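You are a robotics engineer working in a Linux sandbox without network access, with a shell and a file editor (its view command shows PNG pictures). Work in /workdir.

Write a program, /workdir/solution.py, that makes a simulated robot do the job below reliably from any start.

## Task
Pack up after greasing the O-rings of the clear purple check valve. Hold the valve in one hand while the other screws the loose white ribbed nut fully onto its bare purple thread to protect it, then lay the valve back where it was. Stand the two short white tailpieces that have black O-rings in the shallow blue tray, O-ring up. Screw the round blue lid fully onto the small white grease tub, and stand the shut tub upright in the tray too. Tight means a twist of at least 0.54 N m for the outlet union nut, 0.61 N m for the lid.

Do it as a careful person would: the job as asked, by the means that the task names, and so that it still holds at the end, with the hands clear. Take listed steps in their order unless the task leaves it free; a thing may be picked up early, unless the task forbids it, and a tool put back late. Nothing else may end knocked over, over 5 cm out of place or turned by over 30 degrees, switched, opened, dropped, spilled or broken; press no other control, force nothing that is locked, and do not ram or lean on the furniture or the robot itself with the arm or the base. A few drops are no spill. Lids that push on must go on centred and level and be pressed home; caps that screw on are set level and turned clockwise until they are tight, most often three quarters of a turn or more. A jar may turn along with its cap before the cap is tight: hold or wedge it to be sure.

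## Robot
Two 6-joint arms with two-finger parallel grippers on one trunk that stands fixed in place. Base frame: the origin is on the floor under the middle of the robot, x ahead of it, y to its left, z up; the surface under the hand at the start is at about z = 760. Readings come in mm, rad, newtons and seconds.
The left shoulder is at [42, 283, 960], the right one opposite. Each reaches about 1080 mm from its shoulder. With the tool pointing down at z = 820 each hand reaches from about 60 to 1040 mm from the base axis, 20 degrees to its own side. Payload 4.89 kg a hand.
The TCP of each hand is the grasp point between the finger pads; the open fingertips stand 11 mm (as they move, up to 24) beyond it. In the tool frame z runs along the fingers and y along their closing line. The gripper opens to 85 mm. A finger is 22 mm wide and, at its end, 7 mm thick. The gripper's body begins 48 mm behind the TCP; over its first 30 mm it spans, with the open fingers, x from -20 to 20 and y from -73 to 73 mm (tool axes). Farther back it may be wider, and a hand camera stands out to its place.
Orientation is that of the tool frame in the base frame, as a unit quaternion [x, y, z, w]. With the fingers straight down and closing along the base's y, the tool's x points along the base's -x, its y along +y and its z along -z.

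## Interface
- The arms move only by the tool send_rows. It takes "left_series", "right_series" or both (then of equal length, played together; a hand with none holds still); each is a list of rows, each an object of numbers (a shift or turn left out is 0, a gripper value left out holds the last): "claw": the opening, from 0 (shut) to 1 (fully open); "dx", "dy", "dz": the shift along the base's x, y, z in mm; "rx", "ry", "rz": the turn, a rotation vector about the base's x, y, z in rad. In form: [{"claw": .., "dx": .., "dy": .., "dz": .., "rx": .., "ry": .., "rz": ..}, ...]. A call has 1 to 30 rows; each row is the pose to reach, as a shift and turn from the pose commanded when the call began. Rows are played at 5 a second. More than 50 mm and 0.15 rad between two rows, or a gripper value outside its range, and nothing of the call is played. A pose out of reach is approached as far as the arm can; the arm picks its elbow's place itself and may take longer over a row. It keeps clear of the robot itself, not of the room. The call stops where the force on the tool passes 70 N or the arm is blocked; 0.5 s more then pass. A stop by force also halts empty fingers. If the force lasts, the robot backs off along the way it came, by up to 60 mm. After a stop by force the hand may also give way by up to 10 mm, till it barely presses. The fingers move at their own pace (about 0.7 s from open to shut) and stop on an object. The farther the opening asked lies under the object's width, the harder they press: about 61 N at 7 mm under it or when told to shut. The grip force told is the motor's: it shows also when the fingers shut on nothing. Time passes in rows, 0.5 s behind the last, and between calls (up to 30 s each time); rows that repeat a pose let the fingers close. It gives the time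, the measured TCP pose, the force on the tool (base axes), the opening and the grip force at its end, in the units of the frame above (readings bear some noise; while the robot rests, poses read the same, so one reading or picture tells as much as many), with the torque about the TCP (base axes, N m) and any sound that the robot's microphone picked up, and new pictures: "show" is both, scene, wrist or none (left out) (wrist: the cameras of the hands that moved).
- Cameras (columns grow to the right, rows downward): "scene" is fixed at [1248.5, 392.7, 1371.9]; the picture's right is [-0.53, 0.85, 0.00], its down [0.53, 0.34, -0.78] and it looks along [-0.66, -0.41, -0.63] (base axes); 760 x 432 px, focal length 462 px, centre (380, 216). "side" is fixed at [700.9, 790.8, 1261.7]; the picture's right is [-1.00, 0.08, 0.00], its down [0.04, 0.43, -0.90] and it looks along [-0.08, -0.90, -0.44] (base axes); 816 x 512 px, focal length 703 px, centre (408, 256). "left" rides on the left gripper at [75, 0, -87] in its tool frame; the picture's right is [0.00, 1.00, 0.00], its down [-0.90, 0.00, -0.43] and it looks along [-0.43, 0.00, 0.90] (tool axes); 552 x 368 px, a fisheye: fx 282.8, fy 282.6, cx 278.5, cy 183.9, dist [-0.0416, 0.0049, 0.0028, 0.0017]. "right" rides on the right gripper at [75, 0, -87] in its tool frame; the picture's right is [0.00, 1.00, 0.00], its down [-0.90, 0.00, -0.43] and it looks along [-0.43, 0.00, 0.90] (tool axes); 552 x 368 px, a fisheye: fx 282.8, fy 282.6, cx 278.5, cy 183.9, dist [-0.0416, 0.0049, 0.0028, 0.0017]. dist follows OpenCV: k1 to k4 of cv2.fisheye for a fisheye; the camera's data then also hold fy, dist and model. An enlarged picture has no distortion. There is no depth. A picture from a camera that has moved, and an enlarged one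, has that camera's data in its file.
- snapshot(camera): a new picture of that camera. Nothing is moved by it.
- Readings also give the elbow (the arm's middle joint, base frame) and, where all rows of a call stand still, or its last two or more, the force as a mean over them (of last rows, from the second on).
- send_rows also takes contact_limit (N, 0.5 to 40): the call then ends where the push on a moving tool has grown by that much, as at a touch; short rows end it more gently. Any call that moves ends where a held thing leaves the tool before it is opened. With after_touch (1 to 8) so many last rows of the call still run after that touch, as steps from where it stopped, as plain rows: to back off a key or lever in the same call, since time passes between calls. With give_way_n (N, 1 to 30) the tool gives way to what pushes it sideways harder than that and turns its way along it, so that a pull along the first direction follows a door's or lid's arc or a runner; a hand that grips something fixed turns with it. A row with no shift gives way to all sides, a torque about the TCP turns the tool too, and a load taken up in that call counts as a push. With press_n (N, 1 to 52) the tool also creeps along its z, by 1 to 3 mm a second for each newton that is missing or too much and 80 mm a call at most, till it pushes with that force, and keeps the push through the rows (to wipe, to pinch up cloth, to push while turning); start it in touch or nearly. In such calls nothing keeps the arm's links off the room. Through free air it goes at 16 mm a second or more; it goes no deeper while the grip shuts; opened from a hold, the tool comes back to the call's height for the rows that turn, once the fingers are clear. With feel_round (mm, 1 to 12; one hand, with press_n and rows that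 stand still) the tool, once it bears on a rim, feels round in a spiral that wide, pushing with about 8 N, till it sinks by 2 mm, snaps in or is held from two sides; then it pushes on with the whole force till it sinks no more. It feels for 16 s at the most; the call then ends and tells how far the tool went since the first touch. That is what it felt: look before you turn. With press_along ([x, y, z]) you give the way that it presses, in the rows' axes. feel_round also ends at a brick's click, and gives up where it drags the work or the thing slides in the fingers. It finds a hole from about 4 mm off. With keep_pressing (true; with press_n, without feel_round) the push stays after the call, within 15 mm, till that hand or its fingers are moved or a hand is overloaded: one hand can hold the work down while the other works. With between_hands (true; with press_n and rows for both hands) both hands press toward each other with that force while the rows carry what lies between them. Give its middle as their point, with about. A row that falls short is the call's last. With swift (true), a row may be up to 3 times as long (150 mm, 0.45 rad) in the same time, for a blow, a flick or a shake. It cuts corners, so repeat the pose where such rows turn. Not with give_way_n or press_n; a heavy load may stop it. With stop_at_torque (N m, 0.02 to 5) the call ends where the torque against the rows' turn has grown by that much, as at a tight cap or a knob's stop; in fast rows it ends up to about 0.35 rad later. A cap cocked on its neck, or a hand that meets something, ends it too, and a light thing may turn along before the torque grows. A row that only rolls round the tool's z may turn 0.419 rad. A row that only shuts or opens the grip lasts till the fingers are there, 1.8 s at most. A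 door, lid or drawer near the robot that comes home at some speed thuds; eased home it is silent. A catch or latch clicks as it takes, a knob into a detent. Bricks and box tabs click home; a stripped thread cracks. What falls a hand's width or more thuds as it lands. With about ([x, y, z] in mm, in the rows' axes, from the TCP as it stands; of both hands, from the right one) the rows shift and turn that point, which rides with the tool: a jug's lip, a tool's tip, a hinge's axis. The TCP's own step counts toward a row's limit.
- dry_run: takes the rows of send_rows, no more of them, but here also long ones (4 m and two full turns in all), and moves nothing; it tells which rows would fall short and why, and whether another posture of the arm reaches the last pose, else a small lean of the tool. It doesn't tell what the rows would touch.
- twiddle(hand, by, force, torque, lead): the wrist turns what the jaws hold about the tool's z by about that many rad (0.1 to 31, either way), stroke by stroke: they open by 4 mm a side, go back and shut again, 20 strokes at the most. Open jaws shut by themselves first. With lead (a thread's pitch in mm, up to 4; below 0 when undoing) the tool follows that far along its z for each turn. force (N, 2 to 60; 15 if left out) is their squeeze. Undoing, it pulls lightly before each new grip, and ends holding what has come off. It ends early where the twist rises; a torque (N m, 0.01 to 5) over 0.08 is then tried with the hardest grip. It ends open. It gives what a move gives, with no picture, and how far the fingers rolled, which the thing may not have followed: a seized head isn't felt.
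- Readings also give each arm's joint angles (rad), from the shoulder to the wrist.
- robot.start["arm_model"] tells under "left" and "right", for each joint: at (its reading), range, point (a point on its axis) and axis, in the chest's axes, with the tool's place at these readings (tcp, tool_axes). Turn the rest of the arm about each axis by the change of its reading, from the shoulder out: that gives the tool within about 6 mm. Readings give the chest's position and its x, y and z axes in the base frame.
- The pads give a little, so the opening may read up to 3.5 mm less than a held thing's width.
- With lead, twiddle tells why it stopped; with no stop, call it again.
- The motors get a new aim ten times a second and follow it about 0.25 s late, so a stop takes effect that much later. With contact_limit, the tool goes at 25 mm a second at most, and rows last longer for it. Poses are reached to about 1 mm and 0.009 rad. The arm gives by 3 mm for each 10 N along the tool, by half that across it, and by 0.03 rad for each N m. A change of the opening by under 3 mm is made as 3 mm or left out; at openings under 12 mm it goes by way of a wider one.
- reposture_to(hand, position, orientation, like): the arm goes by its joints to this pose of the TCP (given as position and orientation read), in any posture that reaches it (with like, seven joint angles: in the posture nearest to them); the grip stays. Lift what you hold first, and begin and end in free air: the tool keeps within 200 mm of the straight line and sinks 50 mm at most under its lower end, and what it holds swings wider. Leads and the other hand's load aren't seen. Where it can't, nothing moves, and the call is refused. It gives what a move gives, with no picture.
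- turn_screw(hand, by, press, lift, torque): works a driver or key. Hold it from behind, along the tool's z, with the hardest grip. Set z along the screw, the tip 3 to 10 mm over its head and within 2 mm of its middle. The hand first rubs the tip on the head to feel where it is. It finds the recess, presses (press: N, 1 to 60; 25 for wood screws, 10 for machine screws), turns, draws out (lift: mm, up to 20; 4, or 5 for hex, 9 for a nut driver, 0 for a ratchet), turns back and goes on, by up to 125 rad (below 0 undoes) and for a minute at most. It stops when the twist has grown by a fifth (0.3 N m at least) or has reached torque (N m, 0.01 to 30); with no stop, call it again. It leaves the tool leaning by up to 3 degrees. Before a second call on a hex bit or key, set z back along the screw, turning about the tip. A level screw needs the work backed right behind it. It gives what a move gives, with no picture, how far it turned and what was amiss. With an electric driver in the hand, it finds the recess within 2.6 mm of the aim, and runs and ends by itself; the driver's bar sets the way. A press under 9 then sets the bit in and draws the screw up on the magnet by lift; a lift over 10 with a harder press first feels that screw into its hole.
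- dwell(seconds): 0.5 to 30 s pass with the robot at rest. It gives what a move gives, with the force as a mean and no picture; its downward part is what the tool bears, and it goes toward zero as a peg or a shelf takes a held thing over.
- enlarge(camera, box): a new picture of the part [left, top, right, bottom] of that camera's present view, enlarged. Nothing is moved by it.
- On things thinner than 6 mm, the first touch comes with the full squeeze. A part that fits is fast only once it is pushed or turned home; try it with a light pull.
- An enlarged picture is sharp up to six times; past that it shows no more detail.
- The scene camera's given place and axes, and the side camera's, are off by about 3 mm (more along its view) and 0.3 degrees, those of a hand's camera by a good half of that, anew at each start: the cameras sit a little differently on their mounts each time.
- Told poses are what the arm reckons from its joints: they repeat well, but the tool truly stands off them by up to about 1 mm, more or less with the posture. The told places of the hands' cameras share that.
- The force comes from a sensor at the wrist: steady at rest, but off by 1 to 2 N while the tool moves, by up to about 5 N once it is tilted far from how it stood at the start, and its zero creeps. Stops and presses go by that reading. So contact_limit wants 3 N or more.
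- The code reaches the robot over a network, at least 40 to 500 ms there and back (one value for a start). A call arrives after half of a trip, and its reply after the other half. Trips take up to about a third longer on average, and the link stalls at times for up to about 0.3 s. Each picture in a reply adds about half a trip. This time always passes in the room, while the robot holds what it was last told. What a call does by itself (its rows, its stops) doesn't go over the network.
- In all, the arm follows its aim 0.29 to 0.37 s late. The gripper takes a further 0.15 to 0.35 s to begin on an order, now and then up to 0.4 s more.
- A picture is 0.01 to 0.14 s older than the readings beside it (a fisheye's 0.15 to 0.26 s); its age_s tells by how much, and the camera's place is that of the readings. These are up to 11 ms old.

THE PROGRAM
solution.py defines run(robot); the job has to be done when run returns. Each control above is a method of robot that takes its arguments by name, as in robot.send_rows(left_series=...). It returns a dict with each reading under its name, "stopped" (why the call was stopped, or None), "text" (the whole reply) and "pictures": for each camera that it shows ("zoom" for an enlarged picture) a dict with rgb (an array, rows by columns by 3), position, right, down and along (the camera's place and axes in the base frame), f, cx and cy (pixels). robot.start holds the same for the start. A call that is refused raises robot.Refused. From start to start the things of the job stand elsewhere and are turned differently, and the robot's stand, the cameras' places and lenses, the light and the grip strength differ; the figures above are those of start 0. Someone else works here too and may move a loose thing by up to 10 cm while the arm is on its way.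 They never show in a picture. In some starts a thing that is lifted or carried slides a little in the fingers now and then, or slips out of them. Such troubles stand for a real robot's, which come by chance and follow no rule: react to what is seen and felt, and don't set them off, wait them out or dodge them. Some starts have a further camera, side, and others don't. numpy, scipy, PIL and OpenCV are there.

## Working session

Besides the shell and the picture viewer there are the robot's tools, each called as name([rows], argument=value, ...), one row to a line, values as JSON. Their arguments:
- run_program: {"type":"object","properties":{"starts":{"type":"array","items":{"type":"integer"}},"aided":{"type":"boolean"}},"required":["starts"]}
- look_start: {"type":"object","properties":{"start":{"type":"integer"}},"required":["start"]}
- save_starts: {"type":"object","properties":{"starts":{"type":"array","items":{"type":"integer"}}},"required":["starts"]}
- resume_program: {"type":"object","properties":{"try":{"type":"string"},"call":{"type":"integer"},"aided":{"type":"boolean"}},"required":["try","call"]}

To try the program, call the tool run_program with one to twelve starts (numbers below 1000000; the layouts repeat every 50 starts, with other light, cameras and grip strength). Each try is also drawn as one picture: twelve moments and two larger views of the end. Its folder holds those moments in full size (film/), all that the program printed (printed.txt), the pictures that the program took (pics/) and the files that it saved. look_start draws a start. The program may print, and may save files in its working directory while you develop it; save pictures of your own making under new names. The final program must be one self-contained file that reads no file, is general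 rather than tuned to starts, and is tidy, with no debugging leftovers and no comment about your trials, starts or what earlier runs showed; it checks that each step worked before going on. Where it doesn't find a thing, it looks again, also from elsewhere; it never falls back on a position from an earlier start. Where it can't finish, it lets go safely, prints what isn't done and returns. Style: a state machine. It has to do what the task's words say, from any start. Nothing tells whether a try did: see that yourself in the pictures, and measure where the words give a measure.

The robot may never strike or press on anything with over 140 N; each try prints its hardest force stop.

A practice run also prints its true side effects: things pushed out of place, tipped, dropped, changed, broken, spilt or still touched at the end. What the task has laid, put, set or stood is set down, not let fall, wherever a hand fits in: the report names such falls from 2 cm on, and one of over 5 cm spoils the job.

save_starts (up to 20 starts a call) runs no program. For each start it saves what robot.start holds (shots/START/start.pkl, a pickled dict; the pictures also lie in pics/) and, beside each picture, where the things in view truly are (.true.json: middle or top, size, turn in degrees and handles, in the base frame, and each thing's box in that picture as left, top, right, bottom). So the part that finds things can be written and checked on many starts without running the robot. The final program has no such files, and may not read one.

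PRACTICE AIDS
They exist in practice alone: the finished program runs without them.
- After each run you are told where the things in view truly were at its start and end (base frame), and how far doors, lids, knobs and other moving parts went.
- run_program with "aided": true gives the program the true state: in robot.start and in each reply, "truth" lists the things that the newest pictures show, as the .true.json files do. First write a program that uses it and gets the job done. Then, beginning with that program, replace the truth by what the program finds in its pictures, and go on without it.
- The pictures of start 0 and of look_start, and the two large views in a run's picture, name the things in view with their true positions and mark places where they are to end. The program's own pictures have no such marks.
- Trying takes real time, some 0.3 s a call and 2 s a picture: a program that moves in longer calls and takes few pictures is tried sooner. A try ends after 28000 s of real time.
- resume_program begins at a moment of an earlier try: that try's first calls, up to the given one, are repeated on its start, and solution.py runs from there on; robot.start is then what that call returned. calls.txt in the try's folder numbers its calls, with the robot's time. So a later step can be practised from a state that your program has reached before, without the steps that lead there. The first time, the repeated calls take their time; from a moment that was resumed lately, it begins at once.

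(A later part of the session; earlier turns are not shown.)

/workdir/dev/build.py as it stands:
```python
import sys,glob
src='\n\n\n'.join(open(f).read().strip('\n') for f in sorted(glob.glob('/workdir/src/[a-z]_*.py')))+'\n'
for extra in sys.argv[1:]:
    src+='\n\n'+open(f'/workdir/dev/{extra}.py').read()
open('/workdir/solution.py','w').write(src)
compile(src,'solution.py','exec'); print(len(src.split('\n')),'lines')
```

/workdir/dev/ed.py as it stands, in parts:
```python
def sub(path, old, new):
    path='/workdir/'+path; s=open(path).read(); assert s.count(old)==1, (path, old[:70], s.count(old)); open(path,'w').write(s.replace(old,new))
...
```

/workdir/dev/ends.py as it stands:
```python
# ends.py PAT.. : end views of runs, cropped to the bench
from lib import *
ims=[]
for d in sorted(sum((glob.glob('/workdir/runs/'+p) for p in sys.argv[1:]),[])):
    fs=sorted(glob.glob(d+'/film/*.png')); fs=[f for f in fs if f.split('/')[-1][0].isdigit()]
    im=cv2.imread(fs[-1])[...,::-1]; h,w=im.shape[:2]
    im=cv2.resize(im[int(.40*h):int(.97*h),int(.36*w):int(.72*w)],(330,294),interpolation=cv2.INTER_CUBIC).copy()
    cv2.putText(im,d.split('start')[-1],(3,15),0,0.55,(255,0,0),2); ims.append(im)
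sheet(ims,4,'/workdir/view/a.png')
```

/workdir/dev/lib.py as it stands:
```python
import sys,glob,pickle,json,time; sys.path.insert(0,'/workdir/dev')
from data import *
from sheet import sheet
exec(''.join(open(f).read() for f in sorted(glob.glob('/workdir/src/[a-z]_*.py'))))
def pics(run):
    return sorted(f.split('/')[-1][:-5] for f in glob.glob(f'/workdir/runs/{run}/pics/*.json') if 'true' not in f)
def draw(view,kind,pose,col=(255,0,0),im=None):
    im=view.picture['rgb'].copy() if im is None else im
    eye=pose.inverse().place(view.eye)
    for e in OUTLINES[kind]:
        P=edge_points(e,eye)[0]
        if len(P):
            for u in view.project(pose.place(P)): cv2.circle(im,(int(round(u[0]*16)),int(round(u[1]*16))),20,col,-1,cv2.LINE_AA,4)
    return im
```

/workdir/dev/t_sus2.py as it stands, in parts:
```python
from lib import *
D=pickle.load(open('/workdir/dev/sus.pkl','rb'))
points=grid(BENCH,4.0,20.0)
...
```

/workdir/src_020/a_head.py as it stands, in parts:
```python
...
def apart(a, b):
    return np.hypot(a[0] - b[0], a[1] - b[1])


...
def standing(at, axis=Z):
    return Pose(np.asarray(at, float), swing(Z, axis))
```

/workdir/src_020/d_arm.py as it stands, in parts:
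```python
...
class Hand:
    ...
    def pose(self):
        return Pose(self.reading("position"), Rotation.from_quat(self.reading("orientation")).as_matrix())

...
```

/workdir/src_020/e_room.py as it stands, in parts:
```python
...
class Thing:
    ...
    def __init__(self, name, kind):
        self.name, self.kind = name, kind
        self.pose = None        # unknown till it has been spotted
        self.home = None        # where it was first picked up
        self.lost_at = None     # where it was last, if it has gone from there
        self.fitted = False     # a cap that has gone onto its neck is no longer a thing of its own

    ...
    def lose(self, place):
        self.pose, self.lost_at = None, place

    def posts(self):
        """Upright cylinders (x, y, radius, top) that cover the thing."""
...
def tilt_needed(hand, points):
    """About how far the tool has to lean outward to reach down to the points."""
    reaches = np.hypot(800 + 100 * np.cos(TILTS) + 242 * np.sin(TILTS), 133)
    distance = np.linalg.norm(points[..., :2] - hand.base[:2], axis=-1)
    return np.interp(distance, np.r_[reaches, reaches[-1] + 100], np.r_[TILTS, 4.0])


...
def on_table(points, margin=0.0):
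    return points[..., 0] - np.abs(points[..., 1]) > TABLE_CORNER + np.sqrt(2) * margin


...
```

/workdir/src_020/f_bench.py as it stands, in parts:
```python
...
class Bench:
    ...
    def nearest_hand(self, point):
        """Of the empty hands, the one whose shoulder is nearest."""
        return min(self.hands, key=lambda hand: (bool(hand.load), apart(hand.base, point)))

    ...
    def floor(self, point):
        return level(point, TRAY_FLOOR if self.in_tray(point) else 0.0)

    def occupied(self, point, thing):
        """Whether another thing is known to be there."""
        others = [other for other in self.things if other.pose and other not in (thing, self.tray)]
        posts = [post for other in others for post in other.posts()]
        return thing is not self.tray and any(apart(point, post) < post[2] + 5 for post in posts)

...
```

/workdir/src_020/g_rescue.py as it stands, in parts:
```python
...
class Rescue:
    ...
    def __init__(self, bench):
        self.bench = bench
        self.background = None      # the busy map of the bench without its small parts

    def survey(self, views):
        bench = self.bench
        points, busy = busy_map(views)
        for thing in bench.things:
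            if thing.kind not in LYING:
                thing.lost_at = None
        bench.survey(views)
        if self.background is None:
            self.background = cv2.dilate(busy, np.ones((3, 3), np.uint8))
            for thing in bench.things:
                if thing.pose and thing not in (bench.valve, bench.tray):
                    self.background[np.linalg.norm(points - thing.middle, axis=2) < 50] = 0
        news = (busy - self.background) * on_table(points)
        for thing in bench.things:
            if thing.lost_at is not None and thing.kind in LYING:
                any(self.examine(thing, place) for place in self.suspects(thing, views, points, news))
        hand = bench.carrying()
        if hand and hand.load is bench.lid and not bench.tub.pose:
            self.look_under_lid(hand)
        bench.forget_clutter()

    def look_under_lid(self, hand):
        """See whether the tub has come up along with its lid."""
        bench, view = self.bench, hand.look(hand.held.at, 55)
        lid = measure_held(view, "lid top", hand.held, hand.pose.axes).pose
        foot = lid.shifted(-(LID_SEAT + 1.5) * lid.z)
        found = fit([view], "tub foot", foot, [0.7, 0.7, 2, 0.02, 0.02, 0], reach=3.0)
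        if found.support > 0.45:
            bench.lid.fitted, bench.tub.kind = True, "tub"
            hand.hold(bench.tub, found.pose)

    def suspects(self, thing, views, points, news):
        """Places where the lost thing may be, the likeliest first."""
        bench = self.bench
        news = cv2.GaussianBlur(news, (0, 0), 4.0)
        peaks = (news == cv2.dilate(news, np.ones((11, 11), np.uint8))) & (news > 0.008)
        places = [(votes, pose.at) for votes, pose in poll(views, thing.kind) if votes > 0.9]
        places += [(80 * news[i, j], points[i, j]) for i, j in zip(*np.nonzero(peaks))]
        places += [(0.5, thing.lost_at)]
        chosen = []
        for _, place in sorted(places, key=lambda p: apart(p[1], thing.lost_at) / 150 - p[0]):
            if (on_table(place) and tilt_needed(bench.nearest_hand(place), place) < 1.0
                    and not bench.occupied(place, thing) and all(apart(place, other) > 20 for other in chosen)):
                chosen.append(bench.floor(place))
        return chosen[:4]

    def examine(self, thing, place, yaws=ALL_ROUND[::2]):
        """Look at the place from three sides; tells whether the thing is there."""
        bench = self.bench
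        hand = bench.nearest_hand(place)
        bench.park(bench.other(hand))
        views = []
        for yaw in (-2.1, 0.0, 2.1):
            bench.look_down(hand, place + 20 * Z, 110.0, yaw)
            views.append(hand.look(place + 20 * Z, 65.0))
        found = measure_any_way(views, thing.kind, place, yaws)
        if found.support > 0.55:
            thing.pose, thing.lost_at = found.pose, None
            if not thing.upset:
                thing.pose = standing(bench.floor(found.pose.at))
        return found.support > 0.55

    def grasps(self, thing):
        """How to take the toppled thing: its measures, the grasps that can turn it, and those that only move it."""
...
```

```bash
cd /workdir; cat dev/ed.py; cat > /tmp/e.py <<'EOF'
import sys; sys.path.insert(0,'/workdir/dev')
from ed import *
sub('src/g_rescue.py','''        self.background = None      # the busy map of the bench without its small parts
''','''        self.background = None      # the busy map of the bench as it was at first
        self.first_places = {}      # where the small parts were then
''')
sub('src/g_rescue.py','''            for thing in bench.things:
                if thing.pose and thing not in (bench.valve, bench.tray):
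                    self.background[np.linalg.norm(points - thing.middle, axis=2) < 50] = 0
        news = (busy - self.background) * on_table(points)
''','''            self.first_places = {thing: thing.middle for thing in bench.things
                                 if thing.pose and thing not in (bench.valve, bench.tray)}
        news = self.news(points, busy)
''')
sub('src/g_rescue.py','''    def look_under_lid(self, hand):
''','''    def news(self, points, busy):
        """How much richer in edges the bench is than at first, away from the things that are known."""
        bench, background = self.bench, self.background.copy()
        known = [thing for thing in bench.things if thing.pose and thing is not bench.tray]
        for thing, place in self.first_places.items():
            if thing not in known or apart(thing.middle, place) > 10:
                background[np.linalg.norm(points - place, axis=2) < 50] = 0
        news = (busy - background) * on_table(points)
        for post in (post for thing in known for post in thing.posts()):
            news[np.linalg.norm(points[..., :2] - post[:2], axis=2) < post[2] + 6] = 0
        return cv2.GaussianBlur(news, (0, 0), 4.0)

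    def look_under_lid(self, hand):
''')
sub('src/g_rescue.py','''        news = cv2.GaussianBlur(news, (0, 0), 4.0)
        peaks =''','''        peaks =''')
sub('src/g_rescue.py','''            if (on_table(place) and tilt_needed(bench.nearest_hand(place), place) < 1.0
                    and not bench.occupied(place, thing) and all(apart(place, other) > 20 for other in chosen)):
''','''            fresh = all(apart(place, other) > 20 for other in chosen + thing.searched)
            if (fresh and on_table(place) and tilt_needed(bench.nearest_hand(place), place) < 1.0
                    and not bench.occupied(place, thing)):
''')
sub('src/g_rescue.py','''                thing.pose = standing(bench.floor(found.pose.at))
        return''','''                thing.pose = standing(bench.floor(found.pose.at))
        elif found.support < 0.35:
            thing.searched.append(place)
        return''')
sub('src/e_room.py','''        self.fitted = False     # a cap''','''        self.searched = []      # where it has been looked for in vain since
        self.fitted = False     # a cap''')
sub('src/e_room.py','''        self.pose, self.lost_at = None, place
''','''        self.pose, self.lost_at, self.searched = None, place, []
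''')
EOF
python /tmp/e.py; cat dev/hook.py | head -150; cat dev/inject.py
```

```text
def sub(path, old, new):
    path='/workdir/'+path; s=open(path).read(); assert s.count(old)==1, (path, old[:70], s.count(old)); open(path,'w').write(s.replace(old,new))
def between(path, a, b, new):
    """replace from the start of a up to (not including) b; b=None: to the end"""
    path='/workdir/'+path; s=open(path).read(); assert s.count(a)==1, (path, a, s.count(a)); i=s.index(a); j=len(s) if b is None else s.index(b,i+len(a)); open(path,'w').write(s[:i]+new+s[j:])
# ======== dev logging
import functools, traceback, time as _time, pickle as _pickle
_LOG = open('log.txt', 'w'); _S = dict(n=0, truth={}, r=None, job=None)
def log(*a):
    print(*a, file=_LOG, flush=True)
def _r(v, d=1):
    return np.round(np.asarray(v, float), d).tolist()
_NAMES = {'valve': ['clear check valve'], 'valve end': ['clear check valve'], 'capped valve': ['clear check valve'], 'lid top': ['lid'], 'nut': ['outlet union nut'], 'held nut': ['outlet union nut'],
          'tailpiece': ['outlet tailpiece', 'inlet tailpiece'], 'lid': ['lid'], 'open tub': ['grease tub'], 'tub': ['grease tub'], 'tray': ['parts tray']}
def _c(t):
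    return np.array(t.get('centre', t.get('top')), float)
def _tr(kind, near):
    ts = [_S['truth'][n] for n in _NAMES.get(kind, []) if n in _S['truth']]
    if not ts: return ''
    t = min(ts, key=lambda t: np.linalg.norm(_c(t)[:2]-near[:2]))
    return f"TRUE {_c(t).tolist()} yaw {t.get('yaw')} tilt {t.get('tilt')}"
class _Proxy:
    def __init__(s, robot):
        s._robot = robot; s.start = robot.start; s.Refused = robot.Refused; s._note(robot.start)
    def _note(s, r):
        t = r.get('truth'); out = []
        for x in ((t['things'] if isinstance(t, dict) else t) if t else []):
            old = _S['truth'].get(x['name']); _S['truth'][x['name']] = x
            if x['name'] in sum(_NAMES.values(), ['red desk sign']) and (old is None or np.abs(_c(old)-_c(x)).max() > 1.5 or abs(old.get('tilt', 0)-x.get('tilt', 0)) > 1):
                rel = ''
                R_ = _S['r']
                if R_:
                    for h in ('left', 'right'):
                        P = Pose(np.array(R_[h+'_position']), Rotation.from_quat(R_[h+'_orientation']).as_matrix())
                        if np.linalg.norm(P.at-_c(x)) < 70: rel += f" in {h} {_r(P.inverse().place(_c(x)))}"
                out.append(f"      ~ {x['name']} {_c(x).tolist()} yaw {x.get('yaw')} tilt {x.get('tilt')}{rel}")
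        return out
    def __getattr__(s, name):
        f = getattr(s._robot, name)
        def call(**kw):
            try:
                r = f(**kw)
            except s.Refused as e:
                log('   REFUSED', name, e); raise
            _S['n'] += 1
            if 'left_position' in r: _S['r'] = r
            if name == 'send_rows' or name == 'dwell':
                hs = [h for h in ('left', 'right') if h+'_series' in kw] or ['left', 'right']
                o = {k: (_r(v) if k == 'about' else v) for k, v in kw.items() if not k.endswith('_series')}
                extra = [l for l in r['text'].split('\n') if not l.startswith(('left', 'right', 'chest', 'time_s')) and l.strip()]
                for h in hs:
                    log(f"   #{_S['n']} t={r['time_s']} {h[0].upper()} n={len(kw.get(h+'_series', []))} {o or ''} p={r[h+'_position']} F={r[h+'_ft_force']} T={r[h+'_ft_torque']} o={r[h+'_opening']} g={r[h+'_grip_force']} j6={r[h+'_joint angles'][6]} {extra or ''}")
            else:
                log(f"   #{_S['n']} {name} {kw}")
            for l in s._note(r): log(l)
            return r
        return call
_FITS = []
_measure0 = measure
def measure(view, kind, guess, *a, **k):
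    _S['quiet'] = True
    try: f = _measure0(view, kind, guess, *a, **k)
    finally: _S['quiet'] = False
    log(f"   MEASURE {kind} guess {_r(guess.at)} -> {_r(f.pose.at, 2)} z {_r(f.pose.z, 3)} yaw {np.degrees(bearing(f.pose.axes[:, 0])):.1f} support {f.support:.2f} {_tr(kind, f.pose.at)}")
    _FITS.append(dict(n=_S['n'], kind=kind, guess=tuple(guess), pose=tuple(f.pose), eye=view.eye, support=f.support, truth=dict(_S['truth']), r={k: v for k, v in (_S['r'] or {}).items() if k.startswith(('left', 'right'))}))
    return f
_held0 = measure_held
def measure_held(view, kind, guess, *a, **k):
    _S['quiet'] = True
    try: f = _held0(view, kind, guess, *a, **k)
    finally: _S['quiet'] = False
    log(f"   HELD {kind} guess {_r(guess.at)} -> {_r(f.pose.at, 2)} z {_r(f.pose.z, 3)} support {f.support:.2f} {_tr(kind, f.pose.at)}")
    _FITS.append(dict(n=_S['n'], kind=kind, held=True, guess=tuple(guess), pose=tuple(f.pose), eye=view.eye, support=f.support, truth=dict(_S['truth']), r={k: v for k, v in (_S['r'] or {}).items() if k.startswith(('left', 'right'))}))
    return f
_any0 = measure_any_way
def measure_any_way(views, kind, place, yaws):
    t0 = _time.process_time(); f = _any0(views, kind, place, yaws)
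    log(f"   ANY {kind} place {_r(place)} -> mid {_r(f.pose.place(PARTS[kind].height/2*Z), 1)} z {_r(f.pose.z, 2)} support {f.support:.2f} hits {f.hits} cpu {_time.process_time()-t0:.1f} {_tr(kind, f.pose.at)}")
    _FITS.append(dict(n=_S['n'], kind=kind, any=True, place=place, pose=tuple(f.pose), eye=[v.eye for v in views], support=f.support, truth=dict(_S['truth'])))
    return f
def _wrap(cls, name, after=None):
    f = getattr(cls, name)
    @functools.wraps(f)
    def g(self, *a, **k):
        args = [getattr(x, 'name', None) or (round(float(x), 2) if isinstance(x, (float, np.floating)) else '') for x in a]
        log(f"{'== ' if cls is Job else ' - '}{name} {args or ''} #{_S['n']}")
        try:
            r = f(self, *a, **k)
        except Mishap as e:
            log(f" ! {name}: {e}"); raise
        if after: after(self, r)
        return r
    setattr(cls, name, g)
for _n, _f in list(vars(Job).items()):
    if callable(_f) and _f.__code__.co_argcount == 1 and _n not in ('run', '__init__', 'choose', 'undone'): _wrap(Job, _n)
def _after_survey(b, r):
    for t in b.things: log('     SURVEY', t.name, t.kind, t.pose and _r(t.pose.at), t.pose and _r(t.pose.z, 2), t.pose and _tr(t.kind, t.pose.at))
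    log('     clutter', len(b.clutter))
_wrap(Rescue, 'survey', lambda r, _: _after_survey(r.bench, _))
for _n in ('examine', 'quarter_turn'): _wrap(Rescue, _n, lambda r, x: log('     ->', [(t.name, t.pose and _r(t.middle), t.pose and _r(t.pose.z, 2), t.pose and _tr(t.kind, t.pose.at)) for t in r.bench.things if t.upset or not t.pose]))
for _n in ('take', 'set_down', 'bring_near', 'put_aside', 'abandon', 'park'):
    if hasattr(Bench, _n): _wrap(Bench, _n)
def _after_joint(j, r):
    if j.hand.load is j.cap and (j.body.pose or j.holder.load): log(f"     depth {j.depth:.2f} roll {j.hand.roll:.2f} turned {j.turned:.2f} grip {_r(j.hand.grip.at, 2)} z {_r(j.hand.grip.z, 3)} camerr {_r(j.hand.camera_error, 2)} -> {r}")
for _n in ('find_neck', 'check_grip', 'set_cap', 'regrip', 'turn', 'run_down', 'tighten', 'part', 'come_to_cap', 'hand_over', 'unscrew'):
    if hasattr(Joint, _n): _wrap(Joint, _n, _after_joint)
_run0 = run
def run(robot):
    t0 = _time.process_time()
    try:
        _run0(_Proxy(robot))
    except Exception:
        log(traceback.format_exc()); print(traceback.format_exc()[-900:])
    _pickle.dump(_FITS, open('fits.pkl', 'wb'))
    print('END t', _S['r'] and _S['r']['time_s'], 'calls', _S['n'], 'cpu', round(_time.process_time()-t0, 1))
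# ======== dev fault injection: scenario = start // 50
import os, re as _re
_START = int(_re.search(r'start(\d+)', os.getcwd())[1]) if _re.search(r'start(\d+)', os.getcwd()) else 0
_K = _START // 50 % 40
def _true(names):
    return [(n, _c(t).tolist(), t.get('tilt')) for n, t in _S['truth'].items() if n in names]
def _slip(hand):
    log('INJECT slip', hand.load.name, _r(hand.held.at), _r(hand.held.z, 2))
    hand.send([{'claw': 1.0}] * 2); hand.link.call('dwell', seconds=1.5); hand.send([{'claw': 0.0}] * 2)
def _drop(job, thing, lean, height, where=(640.0, -170.0)):
    bench = job.bench
    hand = min(bench.hands, key=lambda h: apart(h.base, thing.pose.at))
    bench.take(hand, thing, np.radians(45) if bench.plan_grasp(hand, thing, np.radians(45))[0] < 20 else np.radians(34))
    spot = bench.free_spot(hand, np.array([*where, TABLE])); out = bearing(spot - hand.base)
    hand.move(raised(hand.pose, TABLE + 200))
    hand.move(Pose(spot + 240 * Z, aim(out, 0.3)))
    hand.move(Pose(spot + max(height, 200) * Z, aim(out, np.radians(lean))))
    hand.move(Pose(spot + height * Z, aim(out, np.radians(lean))))
    load, hand.load = hand.load, None
    log('INJECT drop', load.name)
    hand.send([{'claw': 1.0}] * 2); hand.link.call('dwell', seconds=1.5)
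    load.lose(hand.pose.at)
    hand.move(hand.pose.shifted(80 * Z))
def _loop(job, state, stop):
    for _ in range(16):
        try:
            state = state()
        except Mishap as m:
            print(state.__name__, m); state = job.recover
        if state is None or stop(state): break
    print('ended in', state and state.__name__)
def _topple(job):
    bench = job.bench
    job.survey()
    kind, lean, height = {1: ('tail', 45, 60), 2: ('tail', 88, 200), 3: ('nut', 45, 60), 4: ('nut', 88, 200), 5: ('lid', 88, 200),
                          6: ('lid', 55, 110), 7: ('tub', 45, 62), 8: ('tub', 88, 200), 9: ('tail', 0, 0)}[_K]
    thing = {'tail': bench.tailpieces[0], 'nut': bench.nut, 'lid': bench.lid, 'tub': bench.tub}[kind]
    if kind == 'tub':
        job.take_lid(); job.start_lid(); job.lid_tight = True; job.put_down()
    if _K == 9:
        hand = bench.hands[0]; bench.take(hand, thing, 0.3)
        rim = min(bench.tray.pose.place([[70, 0, 0], [-70, 0, 0], [0, 45, 0], [0, -45, 0]]), key=lambda p: apart(p, hand.base))
        bench.travel(hand, bench.plan_put(hand, rim + 40 * Z))
        try: _slip(hand)
        except Mishap: pass
    else:
        _drop(job, thing, lean, height)
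    _loop(job, job.recover, lambda s: s.__name__ in ('take_valve', 'give_up'))
    print(_true(_NAMES[thing.kind]))
def _on(cls, name, nth, action, when=lambda self, *a: True, after=False):
    f = getattr(cls, name); seen = [0]
    @functools.wraps(f)
    def g(self, *a, **k):
        r = f(self, *a, **k) if after else None
        if when(self, *a):
            seen[0] += 1
            if nth is None or seen[0] == nth: action(self, *a)
        return r if after else f(self, *a, **k)
    setattr(cls, name, g)
def _fail(*a):
    log('INJECT mishap'); raise Mishap('injected')
_rng = np.random.default_rng(_START); _moved = set()
def _shift(bench, thing):
    if thing.name in _moved: return
    _moved.add(thing.name); d = _rng.uniform(40, 100) * heading(_rng.uniform(0, 6.28))
    if thing is bench.tray:
        for t in [t for t in bench.things if bench.stowed(t)]: t.pose = t.pose.shifted(d)
    thing.pose = thing.pose.shifted(d); log('INJECT moved', thing.name, _r(d))
def _end(job):
    raise SystemExit
if _K == 10:    # valve slips while it is pitched
    def _half(b, left, right, wish):
        left.move(raised(left.pose, TABLE + 170), Pose(level([640, -30, 0], 200), aim(-0.2, 0.8))); _slip(left)
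    _on(Bench, 'holding_pose', 1, _half)
if _K == 11: _on(Job, 'take_nut', 1, lambda job: _slip(job.bench.hands[0]))
if _K == 12:
    _on(Bench, 'take', None, lambda b, hand, thing, *a: _shift(b, thing))
    _on(Joint, 'set_cap', None, lambda j: j.body is j.bench.tub and _shift(j.bench, j.body))
    _on(Job, 'stow', 2, lambda job: _shift(job.bench, job.bench.tray))
if _K == 13: _on(Bench, '__init__', None, lambda b, r: setattr(b, 'cameras', ['scene']), after=True)
if _K == 14: _on(Joint, 'find_neck', 1, lambda j: _slip(j.hand), after=True)
if _K == 15:
    _on(Joint, 'turn', 3, _fail, lambda j, *a: j.cap is j.bench.nut)
    _on(Joint, 'tighten', 1, _fail, lambda j, *a: j.cap is j.bench.lid)
if _K == 16:
    def _quit(j, *a):
        global MISHAP_LIMIT
        MISHAP_LIMIT = 0; _fail()
    _on(Joint, 'turn', 3, _quit)
if _K == 17: _on(Joint, 'turn', 3, lambda j, *a: _slip(j.holder))
if _K == 18: _on(Job, 'lay_valve', 1, lambda job: _slip(job.bench.hands[0]))
if _K == 19: _on(Job, 'screw_lid', 1, lambda job: _slip(job.joint.holder))
def _second(hand, *a):
    return hand.load is not None and hand.load.name == ('nut' if _K == 30 else 'lid')
if _K in (30, 31): _on(Hand, 'torque', 1, lambda hand: _slip(hand), _second)
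if _K in (32, 33):
    def _offset(hand):
        if hand.load and not hand.load.fitted and hand.load.name not in _moved:
            _moved.add(hand.load.name); log('INJECT grip offset'); hand.grip = hand.grip.shifted(Z * (-9 if _K == 32 else 10))
    _on(Hand, 'torque', None, _offset)
if _K == 34:
    _ot = Joint.on_thread.fget; _cnt = [0]
    def _blind(j):
        if j.cap is j.bench.lid and _cnt[0] < 2:
            _cnt[0] += 1; return False
        return _ot(j)
    Joint.on_thread = property(_blind)
if _K == 35:   # the nut is believed to be on, but stands on the table
    def _off(j):
        j.bench.put_aside(j.hand); j.cap.fitted = True; _fail()
    _on(Joint, 'set_cap', 1, _off)
if _K == 36:   # the first take has the valve's ends mixed up
    _m1 = measure; _mix = [3]
    def measure(view, kind, guess):
        f = _m1(view, kind, guess)
        if kind == 'valve' and _mix[0] and not _S.get('picked'):
            return f._replace(pose=standing(f.pose.at + 16 * f.pose.z, -f.pose.z))
        return f
    _on(Job, 'take_nut', 1, lambda job: _S.update(picked=True))
_jobrun = Job.run
def _injected(job):
    if 1 <= _K <= 9: return _topple(job)
    _jobrun(job)
Job.run = _injected
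```

```bash
cd /workdir; python dev/build.py hook inject; cd dev; python ends.py '020*'
```

```text
2153 lines
```

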